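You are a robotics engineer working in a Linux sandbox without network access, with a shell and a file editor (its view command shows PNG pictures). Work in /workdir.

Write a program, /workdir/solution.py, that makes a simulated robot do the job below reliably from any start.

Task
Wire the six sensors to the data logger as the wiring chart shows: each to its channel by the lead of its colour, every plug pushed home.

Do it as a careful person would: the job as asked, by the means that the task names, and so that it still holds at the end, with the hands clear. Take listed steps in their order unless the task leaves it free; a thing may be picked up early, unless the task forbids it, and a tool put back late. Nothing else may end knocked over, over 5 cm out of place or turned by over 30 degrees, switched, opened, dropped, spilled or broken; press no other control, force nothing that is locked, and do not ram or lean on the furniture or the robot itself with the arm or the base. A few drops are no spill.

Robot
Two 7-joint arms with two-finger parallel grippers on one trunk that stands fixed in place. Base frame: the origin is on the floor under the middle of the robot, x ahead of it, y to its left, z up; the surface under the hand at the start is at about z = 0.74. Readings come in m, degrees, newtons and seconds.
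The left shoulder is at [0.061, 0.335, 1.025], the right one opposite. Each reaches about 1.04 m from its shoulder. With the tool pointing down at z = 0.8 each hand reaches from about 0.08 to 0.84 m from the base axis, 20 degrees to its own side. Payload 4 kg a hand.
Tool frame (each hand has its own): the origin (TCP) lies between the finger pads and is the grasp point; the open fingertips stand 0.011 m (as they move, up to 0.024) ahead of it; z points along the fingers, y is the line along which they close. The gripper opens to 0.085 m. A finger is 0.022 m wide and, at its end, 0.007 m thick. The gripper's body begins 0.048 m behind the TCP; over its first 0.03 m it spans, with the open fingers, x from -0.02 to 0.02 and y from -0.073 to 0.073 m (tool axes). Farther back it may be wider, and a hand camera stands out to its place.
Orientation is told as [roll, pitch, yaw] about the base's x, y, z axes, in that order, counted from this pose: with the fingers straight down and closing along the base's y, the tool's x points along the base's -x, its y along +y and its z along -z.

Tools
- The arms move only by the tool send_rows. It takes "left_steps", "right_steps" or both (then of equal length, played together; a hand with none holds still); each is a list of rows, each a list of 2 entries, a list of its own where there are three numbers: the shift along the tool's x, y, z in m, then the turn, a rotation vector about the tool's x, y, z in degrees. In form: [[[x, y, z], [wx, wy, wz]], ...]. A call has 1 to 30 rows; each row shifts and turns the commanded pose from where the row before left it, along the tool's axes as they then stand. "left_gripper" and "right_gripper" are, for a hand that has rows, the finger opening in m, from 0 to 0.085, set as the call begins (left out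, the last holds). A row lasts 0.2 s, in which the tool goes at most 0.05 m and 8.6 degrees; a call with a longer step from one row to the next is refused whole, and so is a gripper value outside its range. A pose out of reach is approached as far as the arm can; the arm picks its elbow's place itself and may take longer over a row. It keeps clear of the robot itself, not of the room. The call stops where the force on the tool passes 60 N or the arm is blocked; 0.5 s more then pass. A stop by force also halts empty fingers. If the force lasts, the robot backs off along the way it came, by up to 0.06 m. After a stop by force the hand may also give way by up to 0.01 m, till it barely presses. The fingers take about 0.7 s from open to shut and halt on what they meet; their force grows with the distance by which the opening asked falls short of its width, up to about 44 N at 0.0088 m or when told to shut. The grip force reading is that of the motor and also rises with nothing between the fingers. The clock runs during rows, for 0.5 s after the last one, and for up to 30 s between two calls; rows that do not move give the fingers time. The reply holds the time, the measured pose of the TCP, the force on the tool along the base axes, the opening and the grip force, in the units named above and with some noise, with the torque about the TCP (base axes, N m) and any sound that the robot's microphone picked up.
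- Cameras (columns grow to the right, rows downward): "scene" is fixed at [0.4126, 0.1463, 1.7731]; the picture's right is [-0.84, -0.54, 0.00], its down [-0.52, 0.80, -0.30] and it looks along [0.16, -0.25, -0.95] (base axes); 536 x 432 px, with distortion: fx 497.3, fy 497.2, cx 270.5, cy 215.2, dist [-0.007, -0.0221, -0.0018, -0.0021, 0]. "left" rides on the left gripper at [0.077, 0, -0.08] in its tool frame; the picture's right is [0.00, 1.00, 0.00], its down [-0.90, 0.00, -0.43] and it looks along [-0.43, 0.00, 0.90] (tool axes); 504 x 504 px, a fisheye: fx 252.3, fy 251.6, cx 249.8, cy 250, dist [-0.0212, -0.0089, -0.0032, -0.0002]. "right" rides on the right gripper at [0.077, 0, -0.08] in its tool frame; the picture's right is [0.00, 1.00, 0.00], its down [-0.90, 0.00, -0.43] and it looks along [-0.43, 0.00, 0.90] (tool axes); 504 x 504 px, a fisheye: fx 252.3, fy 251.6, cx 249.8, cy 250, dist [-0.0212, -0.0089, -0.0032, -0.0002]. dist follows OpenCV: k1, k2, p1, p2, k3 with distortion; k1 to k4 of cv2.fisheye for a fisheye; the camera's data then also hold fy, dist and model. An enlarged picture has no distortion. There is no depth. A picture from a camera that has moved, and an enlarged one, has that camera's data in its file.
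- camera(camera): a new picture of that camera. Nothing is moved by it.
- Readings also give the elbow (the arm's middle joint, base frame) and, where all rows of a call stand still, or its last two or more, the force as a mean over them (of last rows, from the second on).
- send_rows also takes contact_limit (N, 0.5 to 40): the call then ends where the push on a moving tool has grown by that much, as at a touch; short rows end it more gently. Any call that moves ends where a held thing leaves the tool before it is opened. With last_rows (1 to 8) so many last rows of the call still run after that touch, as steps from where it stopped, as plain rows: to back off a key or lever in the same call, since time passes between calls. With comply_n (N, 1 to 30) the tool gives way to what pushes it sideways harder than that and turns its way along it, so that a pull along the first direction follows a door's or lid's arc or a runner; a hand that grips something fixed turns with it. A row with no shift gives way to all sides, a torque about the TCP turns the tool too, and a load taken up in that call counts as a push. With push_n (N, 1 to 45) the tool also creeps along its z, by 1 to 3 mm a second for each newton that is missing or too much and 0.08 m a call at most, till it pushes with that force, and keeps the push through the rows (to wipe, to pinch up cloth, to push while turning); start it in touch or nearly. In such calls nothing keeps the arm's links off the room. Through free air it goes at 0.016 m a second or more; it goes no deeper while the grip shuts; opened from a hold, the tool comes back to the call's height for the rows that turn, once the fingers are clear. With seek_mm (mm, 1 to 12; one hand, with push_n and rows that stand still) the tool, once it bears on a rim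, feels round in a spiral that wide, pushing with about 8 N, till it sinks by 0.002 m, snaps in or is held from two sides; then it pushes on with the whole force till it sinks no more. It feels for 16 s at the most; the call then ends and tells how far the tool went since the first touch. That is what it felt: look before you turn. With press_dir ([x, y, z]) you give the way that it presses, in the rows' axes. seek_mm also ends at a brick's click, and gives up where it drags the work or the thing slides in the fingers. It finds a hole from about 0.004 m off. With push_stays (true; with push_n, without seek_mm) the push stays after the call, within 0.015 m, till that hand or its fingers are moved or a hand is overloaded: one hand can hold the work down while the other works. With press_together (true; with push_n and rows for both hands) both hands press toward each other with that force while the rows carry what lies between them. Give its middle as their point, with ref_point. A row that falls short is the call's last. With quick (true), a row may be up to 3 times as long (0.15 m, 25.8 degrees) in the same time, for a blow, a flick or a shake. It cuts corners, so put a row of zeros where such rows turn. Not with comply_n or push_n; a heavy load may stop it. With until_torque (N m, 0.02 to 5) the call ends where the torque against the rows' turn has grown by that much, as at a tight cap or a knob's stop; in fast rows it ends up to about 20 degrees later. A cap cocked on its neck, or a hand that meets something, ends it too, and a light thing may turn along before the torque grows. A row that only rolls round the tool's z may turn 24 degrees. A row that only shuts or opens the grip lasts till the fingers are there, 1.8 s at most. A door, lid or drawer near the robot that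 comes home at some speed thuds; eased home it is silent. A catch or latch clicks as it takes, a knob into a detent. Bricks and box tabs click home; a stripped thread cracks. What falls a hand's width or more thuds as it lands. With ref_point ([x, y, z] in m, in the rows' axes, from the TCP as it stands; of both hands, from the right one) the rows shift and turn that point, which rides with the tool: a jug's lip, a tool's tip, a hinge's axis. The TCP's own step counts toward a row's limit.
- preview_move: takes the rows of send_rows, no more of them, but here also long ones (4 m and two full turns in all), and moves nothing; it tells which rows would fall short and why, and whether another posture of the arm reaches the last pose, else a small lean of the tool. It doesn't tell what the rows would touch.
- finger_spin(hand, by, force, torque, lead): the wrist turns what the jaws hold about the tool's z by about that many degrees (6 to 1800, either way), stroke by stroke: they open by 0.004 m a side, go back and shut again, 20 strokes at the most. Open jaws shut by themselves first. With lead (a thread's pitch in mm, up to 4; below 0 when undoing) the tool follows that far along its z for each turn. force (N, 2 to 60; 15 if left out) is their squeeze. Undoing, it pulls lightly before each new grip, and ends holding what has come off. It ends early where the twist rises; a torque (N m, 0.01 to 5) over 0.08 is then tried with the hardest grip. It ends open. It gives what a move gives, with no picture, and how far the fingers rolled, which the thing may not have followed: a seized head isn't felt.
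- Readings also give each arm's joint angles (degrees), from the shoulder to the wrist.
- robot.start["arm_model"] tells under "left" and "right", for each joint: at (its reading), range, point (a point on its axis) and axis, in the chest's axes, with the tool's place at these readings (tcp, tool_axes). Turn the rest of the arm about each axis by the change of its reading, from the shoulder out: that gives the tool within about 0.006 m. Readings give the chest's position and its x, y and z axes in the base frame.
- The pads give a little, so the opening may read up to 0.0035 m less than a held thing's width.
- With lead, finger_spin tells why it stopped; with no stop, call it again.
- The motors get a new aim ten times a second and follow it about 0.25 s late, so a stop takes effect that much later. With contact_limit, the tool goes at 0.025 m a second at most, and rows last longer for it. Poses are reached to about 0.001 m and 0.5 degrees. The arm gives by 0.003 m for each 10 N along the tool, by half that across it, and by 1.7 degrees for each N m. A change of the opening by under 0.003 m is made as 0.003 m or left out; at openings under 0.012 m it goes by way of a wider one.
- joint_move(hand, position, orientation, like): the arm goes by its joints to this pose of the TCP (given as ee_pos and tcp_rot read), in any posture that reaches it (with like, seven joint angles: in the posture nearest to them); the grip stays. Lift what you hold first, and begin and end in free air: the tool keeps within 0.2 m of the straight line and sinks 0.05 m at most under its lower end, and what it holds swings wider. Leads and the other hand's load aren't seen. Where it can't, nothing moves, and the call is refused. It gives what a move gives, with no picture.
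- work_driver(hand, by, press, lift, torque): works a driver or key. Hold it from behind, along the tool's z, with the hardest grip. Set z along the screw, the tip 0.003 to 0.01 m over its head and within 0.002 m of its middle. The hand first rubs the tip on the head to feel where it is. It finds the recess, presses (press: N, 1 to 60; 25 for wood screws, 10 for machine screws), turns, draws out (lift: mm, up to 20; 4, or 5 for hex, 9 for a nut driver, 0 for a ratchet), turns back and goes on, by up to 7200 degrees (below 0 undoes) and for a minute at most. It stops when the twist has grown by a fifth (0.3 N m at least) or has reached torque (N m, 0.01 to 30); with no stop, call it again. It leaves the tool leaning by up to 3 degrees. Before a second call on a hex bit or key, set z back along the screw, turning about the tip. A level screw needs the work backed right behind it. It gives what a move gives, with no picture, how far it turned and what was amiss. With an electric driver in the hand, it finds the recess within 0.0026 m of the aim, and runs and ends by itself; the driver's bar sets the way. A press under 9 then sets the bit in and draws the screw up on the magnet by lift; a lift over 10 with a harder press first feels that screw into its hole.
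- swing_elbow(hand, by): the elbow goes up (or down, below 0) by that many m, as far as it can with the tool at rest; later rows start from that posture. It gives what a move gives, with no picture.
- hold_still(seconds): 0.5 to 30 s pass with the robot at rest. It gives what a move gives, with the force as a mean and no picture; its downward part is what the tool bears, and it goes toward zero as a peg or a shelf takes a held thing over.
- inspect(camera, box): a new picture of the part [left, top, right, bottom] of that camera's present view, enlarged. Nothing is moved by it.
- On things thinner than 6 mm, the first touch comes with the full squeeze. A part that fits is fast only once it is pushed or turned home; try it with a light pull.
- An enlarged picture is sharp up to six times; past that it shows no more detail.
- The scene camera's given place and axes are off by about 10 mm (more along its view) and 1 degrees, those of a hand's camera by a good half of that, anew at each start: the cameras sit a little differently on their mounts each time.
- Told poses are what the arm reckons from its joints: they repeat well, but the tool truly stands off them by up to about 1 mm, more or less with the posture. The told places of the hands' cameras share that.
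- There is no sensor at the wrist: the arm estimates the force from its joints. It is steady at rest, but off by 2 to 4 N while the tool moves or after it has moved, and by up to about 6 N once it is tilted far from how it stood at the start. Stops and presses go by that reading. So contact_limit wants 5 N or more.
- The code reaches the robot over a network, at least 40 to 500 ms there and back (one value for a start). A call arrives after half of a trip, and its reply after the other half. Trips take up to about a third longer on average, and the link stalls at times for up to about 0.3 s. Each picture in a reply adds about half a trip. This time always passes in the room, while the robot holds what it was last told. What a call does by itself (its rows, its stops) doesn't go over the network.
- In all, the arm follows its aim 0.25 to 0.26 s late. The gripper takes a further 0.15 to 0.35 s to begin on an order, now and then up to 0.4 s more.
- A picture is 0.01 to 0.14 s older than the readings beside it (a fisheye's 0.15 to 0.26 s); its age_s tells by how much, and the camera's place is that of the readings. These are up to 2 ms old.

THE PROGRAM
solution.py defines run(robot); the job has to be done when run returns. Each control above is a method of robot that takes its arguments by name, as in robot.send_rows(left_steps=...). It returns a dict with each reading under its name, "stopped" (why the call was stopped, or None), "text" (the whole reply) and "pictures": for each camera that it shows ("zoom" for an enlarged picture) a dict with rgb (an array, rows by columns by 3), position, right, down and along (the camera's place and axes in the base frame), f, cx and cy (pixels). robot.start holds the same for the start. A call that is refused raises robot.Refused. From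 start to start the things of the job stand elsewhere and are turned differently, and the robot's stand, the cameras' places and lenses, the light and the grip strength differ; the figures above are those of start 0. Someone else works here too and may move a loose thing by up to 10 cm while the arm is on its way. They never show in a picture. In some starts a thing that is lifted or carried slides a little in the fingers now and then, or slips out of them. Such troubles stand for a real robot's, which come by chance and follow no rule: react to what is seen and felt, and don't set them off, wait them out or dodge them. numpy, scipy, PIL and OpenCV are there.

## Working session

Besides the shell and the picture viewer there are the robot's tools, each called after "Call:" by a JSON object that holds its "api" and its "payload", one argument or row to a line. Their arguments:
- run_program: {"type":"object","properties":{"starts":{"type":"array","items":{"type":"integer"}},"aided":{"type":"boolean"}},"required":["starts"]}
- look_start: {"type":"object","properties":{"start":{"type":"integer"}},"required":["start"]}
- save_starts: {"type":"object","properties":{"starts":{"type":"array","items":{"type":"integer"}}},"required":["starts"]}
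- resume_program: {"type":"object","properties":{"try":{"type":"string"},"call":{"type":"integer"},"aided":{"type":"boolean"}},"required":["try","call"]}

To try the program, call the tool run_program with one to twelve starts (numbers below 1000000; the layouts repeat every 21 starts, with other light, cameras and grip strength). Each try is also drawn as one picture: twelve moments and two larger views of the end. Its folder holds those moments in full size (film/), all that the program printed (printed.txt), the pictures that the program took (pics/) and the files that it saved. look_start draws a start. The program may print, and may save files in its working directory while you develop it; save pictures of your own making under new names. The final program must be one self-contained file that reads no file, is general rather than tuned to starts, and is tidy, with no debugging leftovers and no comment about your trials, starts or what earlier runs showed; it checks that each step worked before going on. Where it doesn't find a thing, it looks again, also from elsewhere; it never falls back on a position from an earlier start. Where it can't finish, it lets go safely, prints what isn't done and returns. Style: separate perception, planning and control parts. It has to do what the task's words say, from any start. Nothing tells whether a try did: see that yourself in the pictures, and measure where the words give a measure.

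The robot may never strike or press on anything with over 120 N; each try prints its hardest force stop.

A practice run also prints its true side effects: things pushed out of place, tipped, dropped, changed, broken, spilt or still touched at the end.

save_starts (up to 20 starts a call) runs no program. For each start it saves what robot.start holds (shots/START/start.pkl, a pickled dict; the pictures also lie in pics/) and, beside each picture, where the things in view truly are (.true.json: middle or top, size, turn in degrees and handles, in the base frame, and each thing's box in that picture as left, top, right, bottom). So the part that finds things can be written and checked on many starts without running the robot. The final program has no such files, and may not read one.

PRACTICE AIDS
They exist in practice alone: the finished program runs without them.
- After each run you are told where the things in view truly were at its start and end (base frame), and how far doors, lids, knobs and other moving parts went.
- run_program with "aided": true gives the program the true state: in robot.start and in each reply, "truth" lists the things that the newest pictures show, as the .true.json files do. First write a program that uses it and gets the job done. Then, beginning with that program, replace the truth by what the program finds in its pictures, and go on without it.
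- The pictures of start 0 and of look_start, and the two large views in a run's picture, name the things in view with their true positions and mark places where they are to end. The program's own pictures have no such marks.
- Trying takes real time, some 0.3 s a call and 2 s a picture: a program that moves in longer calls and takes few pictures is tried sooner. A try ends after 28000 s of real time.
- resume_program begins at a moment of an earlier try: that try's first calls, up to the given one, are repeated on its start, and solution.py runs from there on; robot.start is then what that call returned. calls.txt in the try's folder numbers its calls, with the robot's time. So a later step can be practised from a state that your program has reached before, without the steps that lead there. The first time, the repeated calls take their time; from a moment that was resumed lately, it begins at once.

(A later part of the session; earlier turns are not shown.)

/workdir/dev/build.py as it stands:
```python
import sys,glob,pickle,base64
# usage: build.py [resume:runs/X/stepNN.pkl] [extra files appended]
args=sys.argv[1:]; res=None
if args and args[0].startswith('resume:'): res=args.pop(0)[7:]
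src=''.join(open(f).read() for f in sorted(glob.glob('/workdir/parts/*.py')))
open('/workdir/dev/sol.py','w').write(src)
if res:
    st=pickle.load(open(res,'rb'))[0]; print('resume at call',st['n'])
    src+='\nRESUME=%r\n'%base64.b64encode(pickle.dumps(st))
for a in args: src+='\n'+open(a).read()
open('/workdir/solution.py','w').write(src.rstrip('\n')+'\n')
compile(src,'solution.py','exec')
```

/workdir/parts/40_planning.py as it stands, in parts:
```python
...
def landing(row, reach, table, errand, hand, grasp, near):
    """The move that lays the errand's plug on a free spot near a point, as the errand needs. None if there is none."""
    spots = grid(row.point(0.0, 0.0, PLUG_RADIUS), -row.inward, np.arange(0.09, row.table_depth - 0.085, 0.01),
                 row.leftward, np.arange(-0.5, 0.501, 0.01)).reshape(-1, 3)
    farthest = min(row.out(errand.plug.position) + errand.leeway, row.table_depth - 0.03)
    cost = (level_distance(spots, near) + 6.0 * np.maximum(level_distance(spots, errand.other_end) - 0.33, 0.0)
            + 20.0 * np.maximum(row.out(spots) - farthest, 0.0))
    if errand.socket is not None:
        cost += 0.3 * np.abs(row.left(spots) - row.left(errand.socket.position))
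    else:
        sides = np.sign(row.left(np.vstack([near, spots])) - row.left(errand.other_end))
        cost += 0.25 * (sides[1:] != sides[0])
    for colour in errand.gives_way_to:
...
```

View /workdir/tmp/a.png

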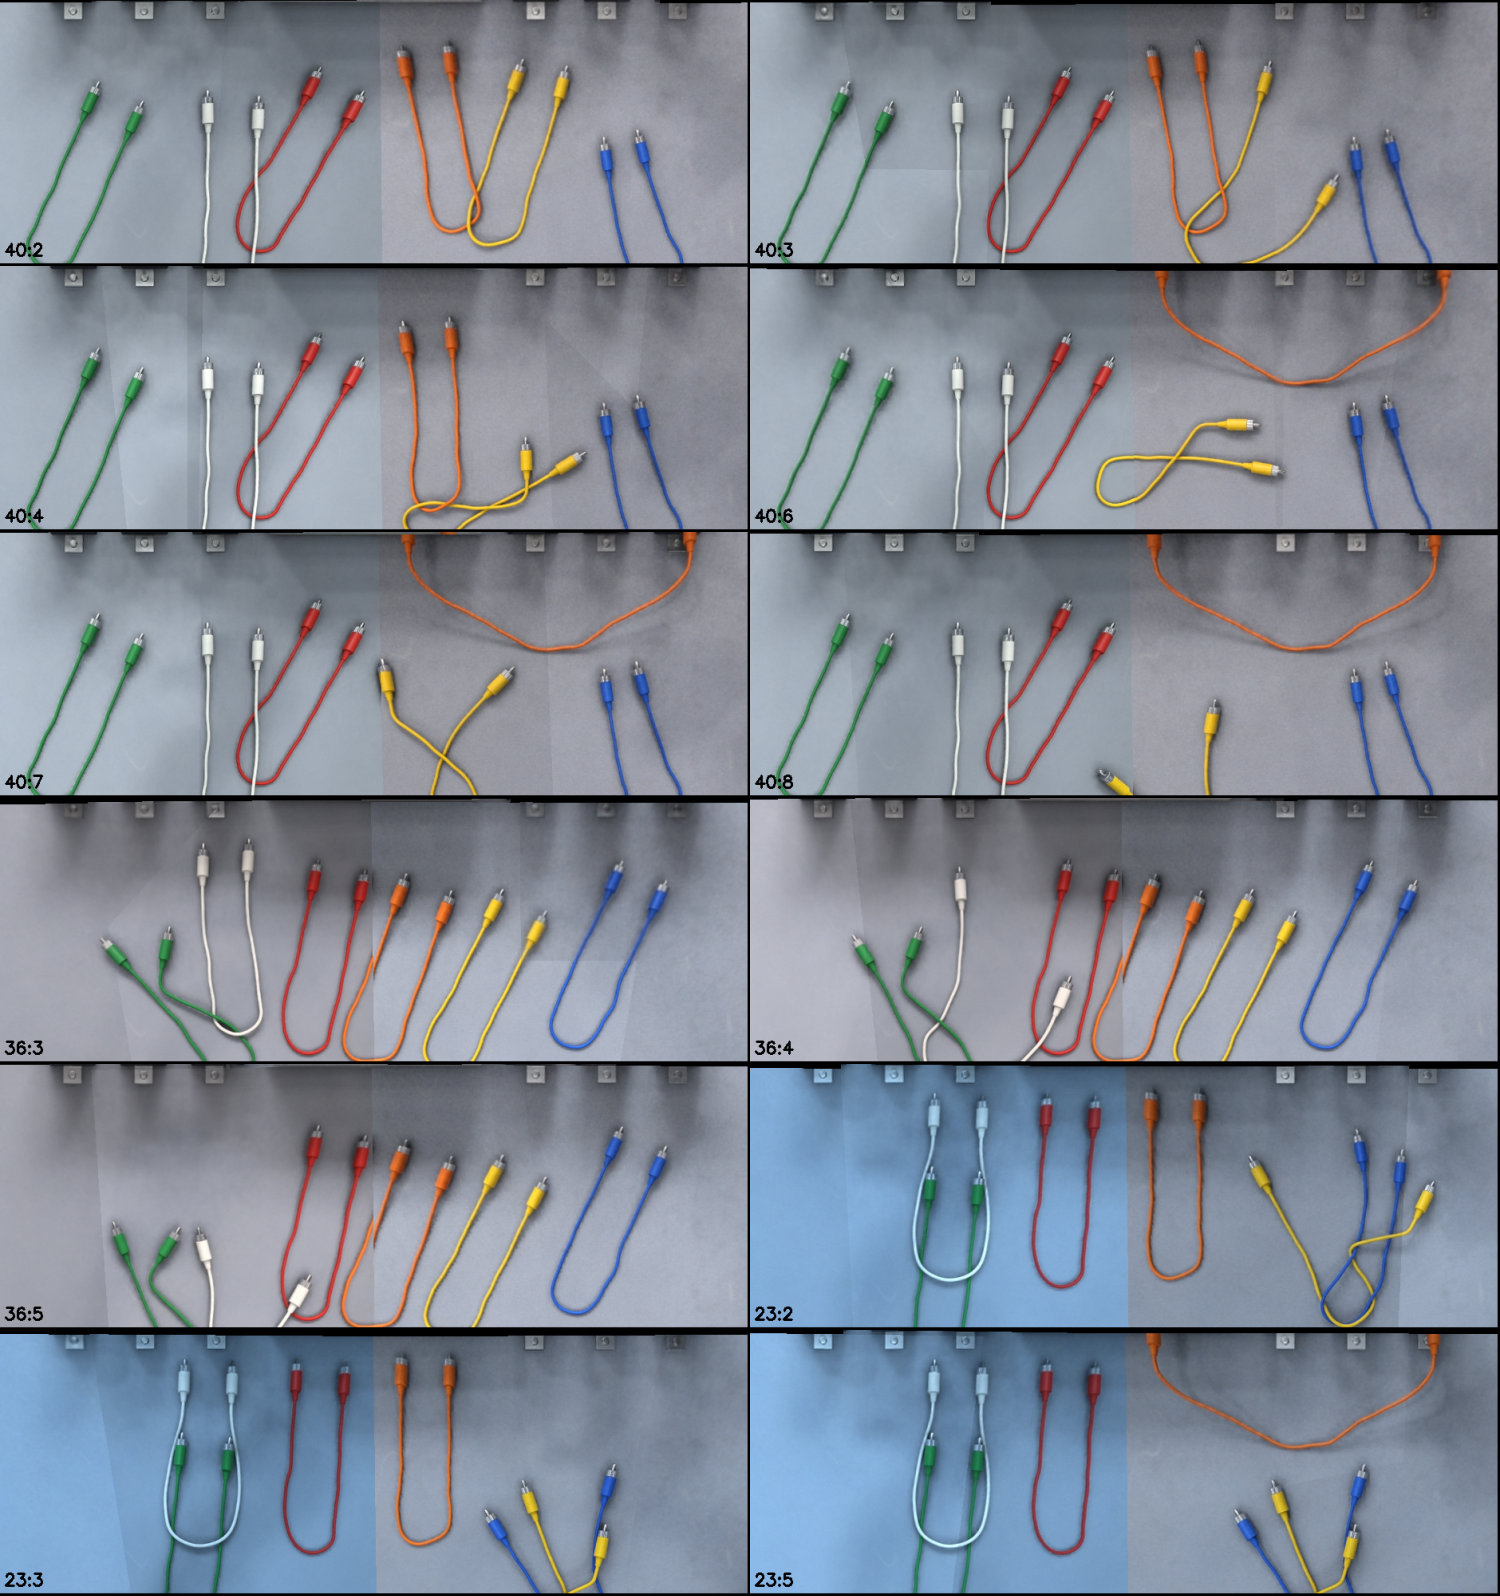

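```bash
cd /workdir && python - <<'EOF'
P='parts/40_planning.py'
s=open(P).read()
old="errand.leeway, row.table_depth - 0.03)"
assert s.count(old)==1
open(P,'w').write(s.replace(old,"errand.leeway, row.table_depth - 0.06)"))
EOF
python dev/build.py dev/wrap.py; sed -n '/^def landing/,/^def path_after/p' parts/40_planning.py
```

```text
def landing(row, reach, table, errand, hand, grasp, near):
    """The move that lays the errand's plug on a free spot near a point, as the errand needs. None if there is none."""
    spots = grid(row.point(0.0, 0.0, PLUG_RADIUS), -row.inward, np.arange(0.09, row.table_depth - 0.085, 0.01),
                 row.leftward, np.arange(-0.5, 0.501, 0.01)).reshape(-1, 3)
    farthest = min(row.out(errand.plug.position) + errand.leeway, row.table_depth - 0.06)
    cost = (level_distance(spots, near) + 6.0 * np.maximum(level_distance(spots, errand.other_end) - 0.33, 0.0)
            + 20.0 * np.maximum(row.out(spots) - farthest, 0.0))
    if errand.socket is not None:
        cost += 0.3 * np.abs(row.left(spots) - row.left(errand.socket.position))
    else:
        sides = np.sign(row.left(np.vstack([near, spots])) - row.left(errand.other_end))
        cost += 0.25 * (sides[1:] != sides[0])
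    for colour in errand.gives_way_to:
        cost += 5.0 * np.maximum(LAID_CLEAR_BY - outside_arc(row, colour, spots), 0.0)
    spots, cost, turns = np.repeat(spots, 3, axis=0), np.repeat(cost, 3), np.tile([0.0, -25.0, 25.0], len(spots))
    headings = row.heading + turns + (np.copysign(85.0, wrap(errand.plug.heading - row.heading)) if grasp.backwards
                                      else np.clip(140.0 * (row.left(spots) - row.left(errand.other_end)), -45.0, 45.0))
    room = room_from(table, stays_behind(table, errand.plug))
    cost += crowding(table, room, spots, headings, 0.04) + 0.001 * np.abs(turns)
    for i in np.argsort(cost):
        ahead, yaw = direction(headings[i]), wrap(headings[i] + 180.0 * grasp.backwards)
        pose = grasp_pose(row, spots[i] - grasp.behind * ahead, yaw, grasp.pose.pitch)
        # A plug is laid with a forward stroke, which straightens its cable; a cable the other way, for its plug.
        stroke = np.clip(farthest - row.out(spots[i]), 0.0, 0.08) if grasp.on_plug else -0.03
        waypoints = [pose.shifted(0.025 * UP - stroke * ahead), pose.shifted(0.001 * UP)]
        lying = grasp_pose(row, spots[i], headings[i], PLUG_PITCH)
        if (reach.allows(hand, [raised(row, waypoints[0]), *waypoints])
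                and (errand.socket is None or wiring_routes(row, reach, errand, lying))):
            return Move(hand, grasp, waypoints, cost[i], wires=False)
    return None


def path_after_grasp(row, errand, move):
```

Call:
{"api": "run_program", "payload": {
  "starts": [37,61,57,44,58,45,47,50]
}}

```text
start 37: the program ran to its end; ended at 1413 s after 556 calls; force stops 0; side effects: none; picture: runs/026_start37/film.png
truly, at the start (base frame, m): red lead middle [0.523, 0.179, 0.743]; red plug middle [0.64, 0.122, 0.747], turned -130.0 degrees; red plug middle [0.602, 0.076, 0.747], turned -130.0 degrees; green lead middle [0.397, 0.243, 0.742]; green plug middle [0.526, 0.261, 0.747], turned -95.0 degrees; green plug middle [0.521, 0.201, 0.747], turned -95.0 degrees; yellow lead middle [0.53, -0.103, 0.743]; yellow plug middle [0.653, -0.14, 0.747], turned -127.0 degrees; yellow plug middle [0.625, -0.194, 0.747], turned -119.0 degrees; blue lead middle [0.497, -0.266, 0.743]; blue plug middle [0.627, -0.27, 0.747], turned -105.0 degrees; blue plug middle [0.612, -0.328, 0.747], turned -105.0 degrees; white lead middle [0.498, 0.225, 0.745]; white plug middle [0.631, 0.237, 0.747], turned -103.0 degrees; white plug middle [0.617, 0.178, 0.747], turned -103.0 degrees; orange lead middle [0.484, -0.024, 0.744]
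truly, at the end (base frame, m): red lead middle [0.599, 0.241, 0.761]; red plug middle [0.687, 0.4, 0.785], turned -89.0 degrees; red plug middle [0.688, 0.081, 0.785], turned -91.0 degrees; green lead middle [0.607, 0.155, 0.767]; green plug middle [0.688, 0.0, 0.785], turned -90.0 degrees; green plug middle [0.688, 0.31, 0.785], turned -90.0 degrees; yellow lead middle [0.568, 0.171, 0.767]; yellow plug middle [0.688, 0.22, 0.786], turned -91.0 degrees; yellow plug middle [0.688, 0.12, 0.785], turned -90.0 degrees; blue lead middle [0.576, -0.07, 0.76]; blue plug middle [0.687, 0.04, 0.785], turned -89.0 degrees; blue plug middle [0.688, -0.18, 0.785], turned -90.0 degrees; white lead middle [0.571, -0.181, 0.762]; white plug middle [0.688, -0.08, 0.785], turned -90.0 degrees; white plug middle [0.688, -0.27, 0.785], turned -90.0 degrees; orange lead middle [0.601, -0.201, 0.761]
All six sensors are wired, with every plug home.

start 61: the program ran to its end; ended at 1249 s after 513 calls; force stops 0; side effects: none; picture: runs/026_start61/film.png
truly, at the start (base frame, m): red lead middle [0.422, 0.135, 0.743]; red plug middle [0.548, 0.101, 0.747], turned -116.0 degrees; red plug middle [0.519, 0.048, 0.747], turned -118.0 degrees; green lead middle [0.401, 0.401, 0.743]; green plug middle [0.529, 0.377, 0.747], turned -114.0 degrees; green plug middle [0.505, 0.322, 0.747], turned -114.0 degrees; yellow lead middle [0.432, -0.147, 0.744]; yellow plug middle [0.557, -0.157, 0.747], turned -110.0 degrees; yellow plug middle [0.548, -0.214, 0.747], turned -105.0 degrees; blue lead middle [0.378, -0.288, 0.743]; blue plug middle [0.504, -0.255, 0.747], turned -89.0 degrees; blue plug middle [0.505, -0.315, 0.747], turned -89.0 degrees; white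 lead middle [0.386, 0.201, 0.744]; white plug middle [0.516, 0.23, 0.747], turned -89.0 degrees; white plug middle [0.509, 0.168, 0.747], turned -92.0 degrees; orange lead middle [0.452, -0.066, 0.744]
truly, at the end (base frame, m): red lead middle [0.555, 0.237, 0.761]; red plug middle [0.638, 0.081, 0.785], turned 89.0 degrees; red plug middle [0.636, 0.4, 0.785], turned -89.0 degrees; green lead middle [0.549, 0.163, 0.771]; green plug middle [0.638, 0.0, 0.785], turned -90.0 degrees; green plug middle [0.638, 0.31, 0.785], turned -90.0 degrees; yellow lead middle [0.515, 0.174, 0.766]; yellow plug middle [0.638, 0.12, 0.785], turned -90.0 degrees; yellow plug middle [0.638, 0.22, 0.785], turned 90.0 degrees; blue lead middle [0.542, -0.079, 0.765]; blue plug middle [0.636, -0.18, 0.785], turned -90.0 degrees; blue plug middle [0.638, 0.04, 0.785], turned -90.0 degrees; white lead middle [0.523, -0.182, 0.764]; white plug middle [0.638, -0.269, 0.785], turned 89.0 degrees; white plug middle [0.638, -0.08, 0.785], turned -89.0 degrees; orange lead middle [0.549, -0.199, 0.763]
All six sensors are wired, with every plug home.

start 57: the program ran to its end; ended at 1402 s after 533 calls; force stops 0; side effects: none; picture: runs/026_start57/film.png
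truly, at the start (base frame, m): red lead middle [0.473, -0.057, 0.743]; red plug middle [0.603, -0.054, 0.747], turned -102.0 degrees; red plug middle [0.591, -0.113, 0.747], turned -102.0 degrees; green lead middle [0.501, 0.116, 0.744]; green plug middle [0.613, 0.19, 0.747], turned -66.0 degrees; green plug middle [0.624, 0.135, 0.747], turned -65.0 degrees; yellow lead middle [0.441, -0.248, 0.743]; yellow plug middle [0.567, -0.279, 0.747], turned -117.0 degrees; yellow plug middle [0.54, -0.332, 0.747], turned -117.0 degrees; blue lead middle [0.475, -0.405, 0.743]; blue plug middle [0.603, -0.429, 0.747], turned -114.0 degrees; blue plug middle [0.578, -0.484, 0.747], turned -114.0 degrees; white lead middle [0.505, 0.052, 0.744]; white plug middle [0.631, 0.084, 0.747], turned -85.0 degrees; white plug middle [0.633, 0.027, 0.747], turned -90.0 degrees; orange lead middle [0.456, -0.145, 0.743]
truly, at the end (base frame, m): red lead middle [0.596, 0.089, 0.77]; red plug middle [0.687, 0.25, 0.786], turned -89.0 degrees; red plug middle [0.688, -0.069, 0.785], turned -91.0 degrees; green lead middle [0.593, 0.005, 0.765]; green plug middle [0.686, 0.16, 0.785], turned -89.0 degrees; green plug middle [0.688, -0.149, 0.785], turned -91.0 degrees; yellow lead middle [0.566, 0.016, 0.757]; yellow plug middle [0.688, 0.07, 0.785], turned -90.0 degrees; yellow plug middle [0.688, -0.03, 0.785], turned -90.0 degrees; blue lead middle [0.575, -0.224, 0.768]; blue plug middle [0.687, -0.33, 0.786], turned 91.0 degrees; blue plug middle [0.687, -0.11, 0.785], turned -90.0 degrees; white lead middle [0.574, -0.33, 0.76]; white plug middle [0.688, -0.42, 0.785], turned 89.0 degrees; white plug middle [0.688, -0.23, 0.785], turned -90.0 degrees; orange lead middle [0.597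, -0.351, 0.767]
All six sensors are wired, with every plug home.

start 44: the program ran to its end; ended at 1659 s after 597 calls; force stops 0; side effects: none; picture: runs/026_start44/film.png
truly, at the start (base frame, m): red lead middle [0.465, 0.047, 0.743]; red plug middle [0.593, 0.07, 0.747], turned -93.0 degrees; red plug middle [0.589, 0.01, 0.747], turned -93.0 degrees; green lead middle [0.371, 0.198, 0.743]; green plug middle [0.5, 0.215, 0.747], turned -96.0 degrees; green plug middle [0.494, 0.155, 0.747], turned -96.0 degrees; yellow lead middle [0.431, -0.266, 0.745]; yellow plug middle [0.536, -0.189, 0.747], turned -69.0 degrees; yellow plug middle [0.559, -0.245, 0.747], turned -68.0 degrees; blue lead middle [0.419, -0.303, 0.746]; blue plug middle [0.547, -0.315, 0.747], turned -102.0 degrees; blue plug middle [0.53, -0.374, 0.747], turned -110.0 degrees; white lead middle [0.466, 0.187, 0.744]; white plug middle [0.592, 0.21, 0.747], turned -92.0 degrees; white plug middle [0.59, 0.15, 0.747], turned -92.0 degrees; orange lead middle [0.474, -0.09, 0.743]
truly, at the end (base frame, m): red lead middle [0.549, 0.19, 0.761]; red plug middle [0.637, 0.35, 0.785], turned -89.0 degrees; red plug middle [0.638, 0.031, 0.785], turned -91.0 degrees; green lead middle [0.546, 0.104, 0.784]; green plug middle [0.637, -0.05, 0.786], turned 96.0 degrees; green plug middle [0.637, 0.26, 0.785], turned -89.0 degrees; yellow lead middle [0.574, 0.133, 0.776]; yellow plug middle [0.638, 0.07, 0.785], turned 90.0 degrees; yellow plug middle [0.638, 0.171, 0.785], turned -91.0 degrees; blue lead middle [0.528, -0.117, 0.77]; blue plug middle [0.637, -0.01, 0.786], turned -88.0 degrees; blue plug middle [0.637, -0.229, 0.785], turned -92.0 degrees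; white lead middle [0.524, -0.239, 0.775]; white plug middle [0.637, -0.319, 0.785], turned 89.0 degrees; white plug middle [0.637, -0.13, 0.785], turned -89.0 degrees; orange lead middle [0.552, -0.248, 0.768]
All six sensors are wired, with every plug home.

start 58: the program ran to its end; ended at 1364 s after 537 calls; force stops 0; side effects: none; picture: runs/026_start58/film.png
truly, at the start (base frame, m): red lead middle [0.523, 0.179, 0.743]; red plug middle [0.64, 0.122, 0.747], turned -130.0 degrees; red plug middle [0.602, 0.076, 0.747], turned -130.0 degrees; green lead middle [0.397, 0.243, 0.742]; green plug middle [0.526, 0.261, 0.747], turned -95.0 degrees; green plug middle [0.521, 0.201, 0.747], turned -95.0 degrees; yellow lead middle [0.53, -0.103, 0.743]; yellow plug middle [0.653, -0.14, 0.747], turned -127.0 degrees; yellow plug middle [0.625, -0.194, 0.747], turned -119.0 degrees; blue lead middle [0.497, -0.266, 0.743]; blue plug middle [0.627, -0.27, 0.747], turned -105.0 degrees; blue plug middle [0.612, -0.328, 0.747], turned -105.0 degrees; white lead middle [0.498, 0.225, 0.745]; white plug middle [0.631, 0.237, 0.747], turned -103.0 degrees; white plug middle [0.617, 0.178, 0.747], turned -103.0 degrees; orange lead middle [0.484, -0.024, 0.744]
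truly, at the end (base frame, m): red lead middle [0.6, 0.24, 0.76]; red plug middle [0.688, 0.4, 0.785], turned -89.0 degrees; red plug middle [0.688, 0.08, 0.785], turned -91.0 degrees; green lead middle [0.608, 0.154, 0.767]; green plug middle [0.688, 0.0, 0.785], turned -90.0 degrees; green plug middle [0.688, 0.31, 0.786], turned -90.0 degrees; yellow lead middle [0.576, 0.163, 0.764]; yellow plug middle [0.688, 0.12, 0.785], turned 89.0 degrees; yellow plug middle [0.688, 0.22, 0.785], turned 90.0 degrees; blue lead middle [0.576, -0.07, 0.76]; blue plug middle [0.688, 0.04, 0.785], turned -90.0 degrees; blue plug middle [0.688, -0.18, 0.785], turned -90.0 degrees; white lead middle [0.572, -0.178, 0.764]; white plug middle [0.687, -0.27, 0.785], turned 90.0 degrees; white plug middle [0.688, -0.08, 0.785], turned -90.0 degrees; orange lead middle [0.6, -0.2, 0.764]
All six sensors are wired, with every plug home.

start 45: the program ran to its end; ended at 1281 s after 533 calls; force stops 0; side effects: none; picture: runs/026_start45/film.png
truly, at the start (base frame, m): red lead middle [0.512, 0.101, 0.743]; red plug middle [0.639, 0.077, 0.747], turned -113.0 degrees; red plug middle [0.615, 0.022, 0.747], turned -114.0 degrees; green lead middle [0.51, 0.266, 0.743]; green plug middle [0.62, 0.337, 0.747], turned -70.0 degrees; green plug middle [0.64, 0.28, 0.747], turned -70.0 degrees; yellow lead middle [0.378, -0.135, 0.739]; yellow plug middle [0.504, -0.101, 0.747], turned -90.0 degrees; yellow plug middle [0.504, -0.162, 0.747], turned -89.0 degrees; blue lead middle [0.484, -0.352, 0.743]; blue plug middle [0.593, -0.281, 0.747], turned -70.0 degrees; blue plug middle [0.614, -0.337, 0.747], turned -70.0 degrees; white lead middle [0.496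, 0.16, 0.744]; white plug middle [0.622, 0.19, 0.747], turned -89.0 degrees; white plug middle [0.625, 0.13, 0.747], turned -91.0 degrees; orange lead middle [0.488, -0.115, 0.743]
truly, at the end (base frame, m): red lead middle [0.607, 0.188, 0.768]; red plug middle [0.687, 0.031, 0.785], turned 89.0 degrees; red plug middle [0.687, 0.35, 0.785], turned -89.0 degrees; green lead middle [0.594, 0.107, 0.769]; green plug middle [0.688, -0.049, 0.785], turned -91.0 degrees; green plug middle [0.688, 0.26, 0.785], turned 93.0 degrees; yellow lead middle [0.564, 0.121, 0.77]; yellow plug middle [0.687, 0.07, 0.785], turned -90.0 degrees; yellow plug middle [0.688, 0.17, 0.785], turned 89.0 degrees; blue lead middle [0.598, -0.133, 0.758]; blue plug middle [0.687, -0.23, 0.785], turned -90.0 degrees; blue plug middle [0.687, -0.01, 0.785], turned -90.0 degrees; white lead middle [0.572, -0.229, 0.765]; white plug middle [0.687, -0.32, 0.785], turned 90.0 degrees; white plug middle [0.688, -0.13, 0.785], turned -90.0 degrees; orange lead middle [0.599, -0.249, 0.762]
All six sensors are wired, with every plug home.

start 47: the program ran to its end; ended at 1326 s after 518 calls; force stops 0; side effects: none; picture: runs/026_start47/film.png
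truly, at the start (base frame, m): red lead middle [0.417, -0.042, 0.743]; red plug middle [0.524, 0.001, 0.747], turned -62.0 degrees; red plug middle [0.552, -0.052, 0.747], turned -62.0 degrees; green lead middle [0.348, 0.176, 0.743]; green plug middle [0.452, 0.255, 0.747], turned -66.0 degrees; green plug middle [0.476, 0.201, 0.747], turned -66.0 degrees; yellow lead middle [0.357, -0.31, 0.743]; yellow plug middle [0.474, -0.253, 0.747], turned -77.0 degrees; yellow plug middle [0.487, -0.312, 0.747], turned -77.0 degrees; blue lead middle [0.366, -0.396, 0.743]; blue plug middle [0.494, -0.373, 0.747], turned -93.0 degrees; blue plug middle [0.491, -0.433, 0.747], turned -93.0 degrees; white lead middle [0.403, 0.079, 0.743]; white plug middle [0.521, 0.134, 0.747], turned -78.0 degrees; white plug middle [0.533, 0.076, 0.747], turned -78.0 degrees; orange lead middle [0.355, -0.104, 0.743]
truly, at the end (base frame, m): red lead middle [0.518, 0.144, 0.764]; red plug middle [0.588, -0.02, 0.785], turned -90.0 degrees; red plug middle [0.588, 0.3, 0.785], turned -90.0 degrees; green lead middle [0.496, 0.052, 0.761]; green plug middle [0.588, 0.21, 0.785], turned -90.0 degrees; green plug middle [0.588, -0.1, 0.785], turned -91.0 degrees; yellow lead middle [0.495, 0.041, 0.779]; yellow plug middle [0.587, 0.02, 0.786], turned -90.0 degrees; yellow plug middle [0.588, 0.12, 0.785], turned -90.0 degrees; blue lead middle [0.496, -0.149, 0.767]; blue plug middle [0.588, -0.28, 0.785], turned -90.0 degrees; blue plug middle [0.588, -0.06, 0.785], turned -90.0 degrees; white lead middle [0.471, -0.273, 0.759]; white plug middle [0.587, -0.18, 0.785], turned -90.0 degrees; white plug middle [0.588, -0.37, 0.785], turned -90.0 degrees; orange lead middle [0.502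, -0.301, 0.771]
All six sensors are wired, with every plug home.

start 50: the program ran to its end; ended at 1414 s after 535 calls; force stops 0; side effects: none; picture: runs/026_start50/film.png
truly, at the start (base frame, m): red lead middle [0.441, 0.054, 0.743]; red plug middle [0.561, 0.105, 0.747], turned -80.0 degrees; red plug middle [0.571, 0.045, 0.747], turned -80.0 degrees; green lead middle [0.432, 0.348, 0.743]; green plug middle [0.553, 0.394, 0.747], turned -82.0 degrees; green plug middle [0.561, 0.335, 0.747], turned -82.0 degrees; yellow lead middle [0.406, -0.204, 0.743]; yellow plug middle [0.526, -0.154, 0.747], turned -80.0 degrees; yellow plug middle [0.536, -0.213, 0.747], turned -80.0 degrees; blue lead middle [0.379, -0.288, 0.743]; blue plug middle [0.508, -0.27, 0.747], turned -95.0 degrees; blue plug middle [0.503, -0.329, 0.747], turned -95.0 degrees; white lead middle [0.402, 0.209, 0.743]; white plug middle [0.532, 0.212, 0.747], turned -102.0 degrees; white plug middle [0.52, 0.153, 0.747], turned -102.0 degrees; orange lead middle [0.457, -0.057, 0.743]
truly, at the end (base frame, m): red lead middle [0.559, 0.236, 0.768]; red plug middle [0.638, 0.08, 0.785], turned 89.0 degrees; red plug middle [0.637, 0.399, 0.785], turned -88.0 degrees; green lead middle [0.542, 0.156, 0.768]; green plug middle [0.638, 0.31, 0.785], turned -89.0 degrees; green plug middle [0.638, 0.0, 0.785], turned -91.0 degrees; yellow lead middle [0.533, 0.168, 0.773]; yellow plug middle [0.638, 0.12, 0.784], turned -91.0 degrees; yellow plug middle [0.638, 0.22, 0.785], turned 90.0 degrees; blue lead middle [0.524, -0.068, 0.763]; blue plug middle [0.636, 0.04, 0.786], turned -90.0 degrees; blue plug middle [0.638, -0.18, 0.785], turned -90.0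 degrees; white lead middle [0.522, -0.181, 0.766]; white plug middle [0.638, -0.27, 0.785], turned 90.0 degrees; white plug middle [0.638, -0.08, 0.785], turned -90.0 degrees; orange lead middle [0.555, -0.197, 0.767]
All six sensors are wired, with every plug home.
```

```bash
cd /workdir && python dev/brief.py 026_start37 026_start61 026_start57 026_start44 026_start58 026_start45 026_start47 026_start50 | cut -c1-130
```

```text
## 026_start37
1 ............ B(624,-269 h-16 s.94)>park o {R<gw} r b2 ok lay(508 -250 y10) 
2 ............ Y(649,-138 h-36 s.87)>park obwrg {R<ow} r b2 ok lay(510 66 y35) 
3 ............ Y(583,-163 h-23 s.92)>park obwrg {R<w G<w} r b2 ok lay(479 -156 y-30) 
4 ............ O(606,-52 h-20 s.91)>c {R<ow O<y G<w} r b2 ok IN 
5 .......O.... O(541,-361 h-67 s.83)>s {R<ow Y<o} r b59 ok lay(572 -317 y-45) 
6 .......O.... O(622,-355 h-65 s.89)>s {R<w O<y G<w} r b2 ok IN 
7 .......O...O Y(514,-137 h-142 s.80)>park bwrg {R<ow} r b2 ok lay(459 -98 y-9) 
8 .......O...O B(504,-226 h25 s.91)>c {R<gw G<w} r b2 ok IN 
9 .....B.O...O B(503,-272 h-95 s.91)>s {R<w G<w} r b2 ok IN 
10 .....B.O.B.O W(617,179 h-13 s.90)>c {R<w} l b2 ok lay(529 63 y-26) 
11 .....B.O.B.O W(539,58 h-53 s.90)>s r b2 ok IN 
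12 .....B.O.BWO W(455,32 h77 s.80)>c r b2 ok IN 
13 .....B.OWBWO R(597,76 h-31 s.90)>c l b2 ok IN 
14 ....RB.OWBWO R(571,413 h72 s.87)>s {G<r} l b2 ok IN 
15 R...RB.OWBWO G(532,262 h34 s.87)>c l b2 ok IN 
16 R...RBGOWBWO G(507,347 h85 s.86)>s l b2 ok IN 
17 RG..RBGOWBWO Y(464,-103 h-17 s.91)>c l b2 ok IN 
18 RG.YRBGOWBWO Y(573,420 h92 s.92)>s l b2 ok IN 
19 RGYYRBGOWBWO -0.2 -0.8 -1.2 -0.4 -0.4 -0.4 -0.8 -0.8 -1.0 -1.4 -1.2 -1.6 real seconds 2506 
## 026_start61
1 ............ W(509,169 h-2 s.88)>park ryogb {R<w O<y} l b2 ok lay(440 42 y-27) 
2 ............ W(514,228 h0 s.93)>park ryogb {O<y Y<o} l b2 ok lay(459 257 y29) 
3 ............ R(518,50 h-29 s.91)>s {O<y Y<o} l b2 ok IN 
4 R........... R(459,151 h-61 s.89)>c {O<y} l b2 ok IN 
5 R...R....... Y(554,-154 h-20 s.89)>c {O<y Y<o} l b2 ok IN 
6 R..YR....... Y(512,467 h65 s.91)>s {G<y} l b2 ok IN 
7 R.YYR....... B(501,-254 h2 s.90)>park og r b2 ok lay(450 -270 y6) 
8 R.YYR....... O(598,-48 h46 s.91)>c r b2 ok IN 
9 R.YYR..O.... O(516,-373 h-71 s.92)>s r b2 ok IN 
10 R.YYR..O...O G(502,324 h-24 s.88)>s l b2 ok IN 
11 RGYYR..O...O G(458,-37 h-63 s.82)>c l b2 ok IN 
12 RGYYR.GO...O W(447,40 h-37 s.91)>c r b2 ok IN 
13 RGYYR.GOW..O W(518,-430 h-56 s.91)>s r b29 ok lay(515 -378 y-45) 
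14 RGYYR.GOW..O W(533,-402 h-55 s.91)>s r b2 ok IN 
15 RGYYR.GOW.WO B(475,-315 h15 s.89)>c r b2 ok IN 
16 RGYYRBGOW.WO B(413,-284 h-93 s.89)>s r b2 ok IN 
17 RGYYRBGOWBWO 0.6 -0.8 -1.2 -0.4 -0.2 -0.8 -0.6 -0.4 -0.6 -0.2 -0.8 -0.8 real seconds 2189 
## 026_start57
1 ............ R(589,-113 h-13 s.93)>park g {W<g} r b2 ok lay(509 -80 y-4) 
2 ............ R(561,-48 h-26 s.90)>park yog {W<gr} r b2 ok lay(499 -41 y5) 
3 ............ W(632,28 h0 s.94)>park yogrb {W<g} l b2 ok lay(470 -147 y-33) 
4 ............ W(630,84 h4 s.89)>park ygr {O<w W<g} l b2 ok lay(559 -101 y4) 
5 ............ Y(537,-330 h-27 s.89)>c {O<w} r b2 ok IN 
6 ...Y........ Y(499,291 h92 s.90)>s {O<w G<y} l b2 ok IN 
7 ..YY........ B(601,-428 h-24 s.93)>park wogr {O<w G<y} r b2 ok lay(459 -389 y-13) 
8 ..YY........ W(477,-147 h-53 s.92)>c {O<w G<y W<g} r b2 ok IN 
9 ..YY....W... W(581,-580 h-68 s.96)>s {G<y} r b2 ok IN 
10 ..YY....W.W. G(614,106 h67 s.87)>c {G<y} r b2 ok IN 
11 ..YY..G.W.W. G(518,177 h84 s.84)>s l b2 ok IN 
12 .GYY..G.W.W. R(497,-80 h3 s.90)>c r b2 ok IN 
13 .GYYR.G.W.W. R(524,257 h82 s.90)>s l b2 ok IN 
14 RGYYR.G.W.W. O(561,-215 h-20 s.89)>s r b2 ok IN 
15 RGYYR.G.W.WO O(515,-193 h85 s.89)>c r b2 ok IN 
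16 RGYYR.GOW.WO B(566,-482 h3 s.91)>c r b2 ok IN 
17 RGYYRBGOW.WO B(495,-436 h-82 s.87)>s r b2 ok IN 
18 RGYYRBGOWBWO -1.2 0.8 -0.8 -0.4 -1.2 -0.4 -0.6 -0.2 -1.0 -0.8 -1.0 -0.6 real seconds 2447 
## 026_start44
1 ............ W(591,150 h-2 s.92)>park ybo {G<w B<y} l b2 ok lay(549 180 y-4) 
2 ............ R(590,70 h-4 s.91)>park ybowg {G<w B<y} l b2 ok lay(540 295 y40) 
3 ............ Y(557,-246 h22 s.89)>park owrg {G<orw B<y} r b2 ok lay(469 -397 y-28) 
4 ............ B(538,-322 h3 s.89)>park o {G<o} r b2 ok lay(459 -271 y14) 
5 ............ O(597,-122 h0 s.92)>c {G<or} r b8 ok IN 
6 .......O.... O(517,-437 h-57 s.90)>s {O<r G<orw} r b2 ok IN 
7 .......O...O B(490,-357 h-16 s.91)>s {G<orw} r b2 ok IN 
8 .......O.B.O B(528,-35 h36 s.88)>c {G<o B<y} r b2 ok IN 
9 .....B.O.B.O Y(476,-149 h-97 s.89)>park wrg {G<rw} pvr57 l b64 ok lay(357 -131 y-27) 
10 .....B.O.B.O W(556,180 h-6 s.90)>c {Y<b G<w} r b2 ok IN 
11 .....B.OWB.O W(511,-493 h-82 s.92)>s {R<w Y<b G<r} r b2 ok IN 
12 .....B.OWBWO G(497,215 h-3 s.86)>park ry {R<w Y<b G<or} l b2 ok lay(429 268 y15) 
13 .....B.OWBWO R(484,119 h-23 s.90)>c {Y<b G<r} l b2 ok IN 
14 ....RB.OWBWO R(516,359 h77 s.88)>s l b2 ok IN 
15 R...RB.OWBWO G(485,159 h3 s.80)>park y {Y<b} l b2 ok lay(429 210 y-7) 
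16 R...RB.OWBWO Y(428,-103 h-7 s.86)>c {Y<b} l b2 ok GOFAIL NOT-IN lay(419 -157 y-27) 
17 R...RB.OWBWO Y(477,-171 h-86 s.87)>c l b2 ok IN 
18 R..YRB.OWBWO Y(447,421 h51 s.83)>s l b2 ok IN 
19 R.YYRB.OWBWO G(436,210 h0 s.87)>s l b2 ok IN 
20 RGYYRB.OWBWO G(395,-55 h-95 s.85)>c r b2 ok IN 
21 RGYYRBGOWBWO -0.8 0.4 -0.8 -0.4 -0.2 -1.2 -2.0 -0.6 -0.0 -0.4 -0.2 0.2 real seconds 3083 
## 026_start58
REFUSED joint_move it found no way there; nothing moved
1 ............ LIMBER B(624,-270 h-15 s.90)>park o {R<w} r b2 ok lay(508 -251 y10) 
2 ............ Y(649,-138 h-36 s.88)>park obwrg {R<ow G<w} r b2 ok lay(509 66 y35) 
3 ............ Y(581,-162 h-23 s.89)>park obwrg {R<w O<y G<w} r b2 ok lay(479 -157 y-30) 
4 ............ O(606,-52 h-20 s.91)>c {R<ow O<y G<w} r b2 ok IN 
5 .......O.... O(554,-372 h-61 s.91)>s {R<gow Y<o G<w} r b2 ok IN 
6 .......O...O B(515,-251 h16 s.88)>c {R<w G<w} r b2 ok IN 
7 .....B.O...O B(493,-286 h-84 s.89)>s {R<w Y<b G<w} r b2 ok IN 
8 .....B.O.B.O Y(500,-180 h-108 s.89)>park wrg {R<ow G<w} r b2 ok lay(460 -236 y-40) 
9 .....B.O.B.O W(615,179 h-13 s.90)>c {R<w G<w} l b2 ok lay(539 62 y-26) 
10 .....B.O.B.O W(543,60 h-50 s.90)>c r b2 ok IN 
11 .....B.OWB.O W(564,-430 h-67 s.88)>s r b2 ok IN 
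12 .....B.OWBWO R(596,76 h-33 s.90)>c l b2 ok IN 
13 ....RB.OWBWO R(574,410 h70 s.88)>s {G<or} l b2 ok IN 
14 R...RB.OWBWO G(531,262 h35 s.82)>c l b2 ok IN 
15 R...RBGOWBWO G(502,342 h83 s.87)>s l b2 ok IN 
16 RG..RBGOWBWO Y(470,70 h40 s.92)>c l b2 ok IN 
17 RG.YRBGOWBWO Y(570,425 h76 s.91)>s l b2 ok IN 
18 RGYYRBGOWBWO -0.2 -1.2 -0.8 -0.2 0.2 -0.2 -0.8 -1.4 -0.8 -1.2 -1.2 -1.8 real seconds 2435 
## 026_start45
1 ............ B(611,-339 h19 s.92)>park owryg {R<w} r b2 ok lay(529 -368 y-11) 
2 ............ O(614,-99 h-6 s.91)>c {R<w} r b2 ok IN 
3 .......O.... O(569,-425 h-66 s.94)>s {R<w} r b2 ok IN 
4 .......O...O Y(509,-169 h-7 s.89)>park bwr {R<w} r b2 ok lay(459 -169 y-4) 
5 .......O...O Y(529,-151 h-25 s.89)>park bwr {R<w} r b2 ok lay(479 -32 y19) 
6 .......O...O B(533,-370 h-13 s.90)>c {R<w} r b2 ok IN 
7 .....B.O...O B(464,-335 h-92 s.89)>s {R<w} r b2 ok IN 
8 .....B.O.B.O W(623,129 h-2 s.91)>c {R<w} r b2 ok IN 
9 .....B.OWB.O W(565,-470 h-74 s.95)>s r b2 ok IN 
10 .....B.OWBWO G(637,279 h20 s.91)>park ry l b2 ok lay(509 241 y-12) 
11 .....B.OWBWO G(602,337 h-15 s.86)>park ry l b2 ok lay(569 368 y17) 
12 .....B.OWBWO R(613,23 h-24 s.91)>s l b2 ok IN 
13 R....B.OWBWO R(445,82 h-88 s.91)>c l b2 ok IN 
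14 R...RB.OWBWO G(570,369 h13 s.88)>c l b2 ok IN 
15 R...RBGOWBWO G(488,285 h84 s.86)>s l b2 ok IN 
16 RG..RBGOWBWO Y(483,-31 h18 s.92)>c l b2 ok IN 
17 RG.YRBGOWBWO Y(566,419 h77 s.90)>s l b2 ok IN 
18 RGYYRBGOWBWO -0.2 -0.2 -0.8 0.2 -0.4 -0.8 -1.0 -1.2 -0.6 -0.0 -0.4 -0.6 real seconds 2171 
## 026_start47
1 ............ G(473,200 h24 s.88)>park ryo l b2 ok lay(408 171 y-10) 
2 ............ W(533,75 h11 s.91)>park ryogb l b2 ok lay(358 -99 y-7) 
3 ............ W(497,120 h22 s.89)>park ry {O<w} l b2 ok lay(438 208 y16) 
4 ............ R(521,-1 h26 s.88)>c {O<w G<w} r b2 ok IN 
5 ....R....... R(428,349 h93 s.87)>s {O<w G<w} l b2 ok IN 
6 R...R....... Y(484,-312 h13 s.90)>s {O<w G<w} r b2 ok IN 
7 R.Y.R....... Y(389,-210 h-70 s.86)>c {O<wy G<w} l b2 ok IN 
8 R.YYR....... B(490,-372 h-3 s.88)>park wog {O<w G<w} r b2 ok lay(389 -373 y34) 
9 R.YYR....... W(444,211 h20 s.89)>c {O<w G<w} r b2 ok IN 
10 R.YYR...W... W(470,-518 h-66 s.92)>s {B<w} r b2 ok IN 
11 R.YYR...W.W. O(482,-68 h-31 s.91)>s r b2 ok IN 
12 R.YYR...W.WO O(398,-126 h82 s.89)>c r b2 ok IN 
13 R.YYR..OW.WO G(413,170 h-12 s.87)>c r b2 ok IN 
14 R.YYR.GOW.WO G(382,212 h94 s.84)>s l b2 ok IN 
15 RGYYR.GOW.WO B(389,-368 h48 s.89)>s r b2 ok IN 
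16 RGYYR.GOWBWO B(376,40 h93 s.89)>c r b2 ok IN 
17 RGYYRBGOWBWO -1.0 -0.8 -0.8 -0.4 -1.0 -1.0 -0.8 -1.8 -0.0 -1.6 -1.4 -1.2 real seconds 2245 
## 026_start50
1 ............ G(558,335 h8 s.92)>park ryo l b2 ok lay(468 330 y-9) 
2 ............ W(519,154 h-13 s.90)>park ryogb l b2 ok lay(449 59 y3) 
3 ............ W(524,209 h5 s.91)>park ryogb l b2 ok lay(459 256 y28) 
4 ............ R(568,46 h8 s.91)>s {R<w} l b2 ok IN 
5 R........... W(543,93 h0 s.93)>park ryogb l b2 ok lay(459 72 y-24) 
6 R........... R(478,186 h-47 s.90)>c l b2 ok IN 
7 R...R....... Y(524,-154 h10 s.89)>c l b2 ok IN 
8 R..YR....... Y(509,469 h67 s.89)>s l b2 ok IN 
9 R.YYR....... B(505,-269 h-6 s.92)>park og r b2 ok lay(459 -241 y12) 
10 R.YYR....... O(585,-60 h13 s.93)>c r b2 ok IN 
11 R.YYR..O.... O(506,-384 h-47 s.88)>s r b2 ok IN 
12 R.YYR..O...O G(536,398 h-20 s.90)>s l b2 ok IN 
13 RGYYR..O...O G(455,-17 h-84 s.85)>c {G<y} l b2 ok IN 
14 RGYYR.GO...O B(466,-239 h14 s.90)>c r b2 ok IN 
15 RGYYRBGO...O B(403,-257 h-102 s.90)>s r b2 ok IN 
16 RGYYRBGO.B.O W(469,73 h-26 s.90)>c r b2 ok IN 
17 RGYYRBGOWB.O W(512,-415 h-75 s.89)>s r b2 ok IN 
18 RGYYRBGOWBWO -0.6 -0.6 -1.0 -0.0 0.2 0.4 -0.4 -0.8 -1.6 -1.4 -1.0 -1.0 real seconds 2376 
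```

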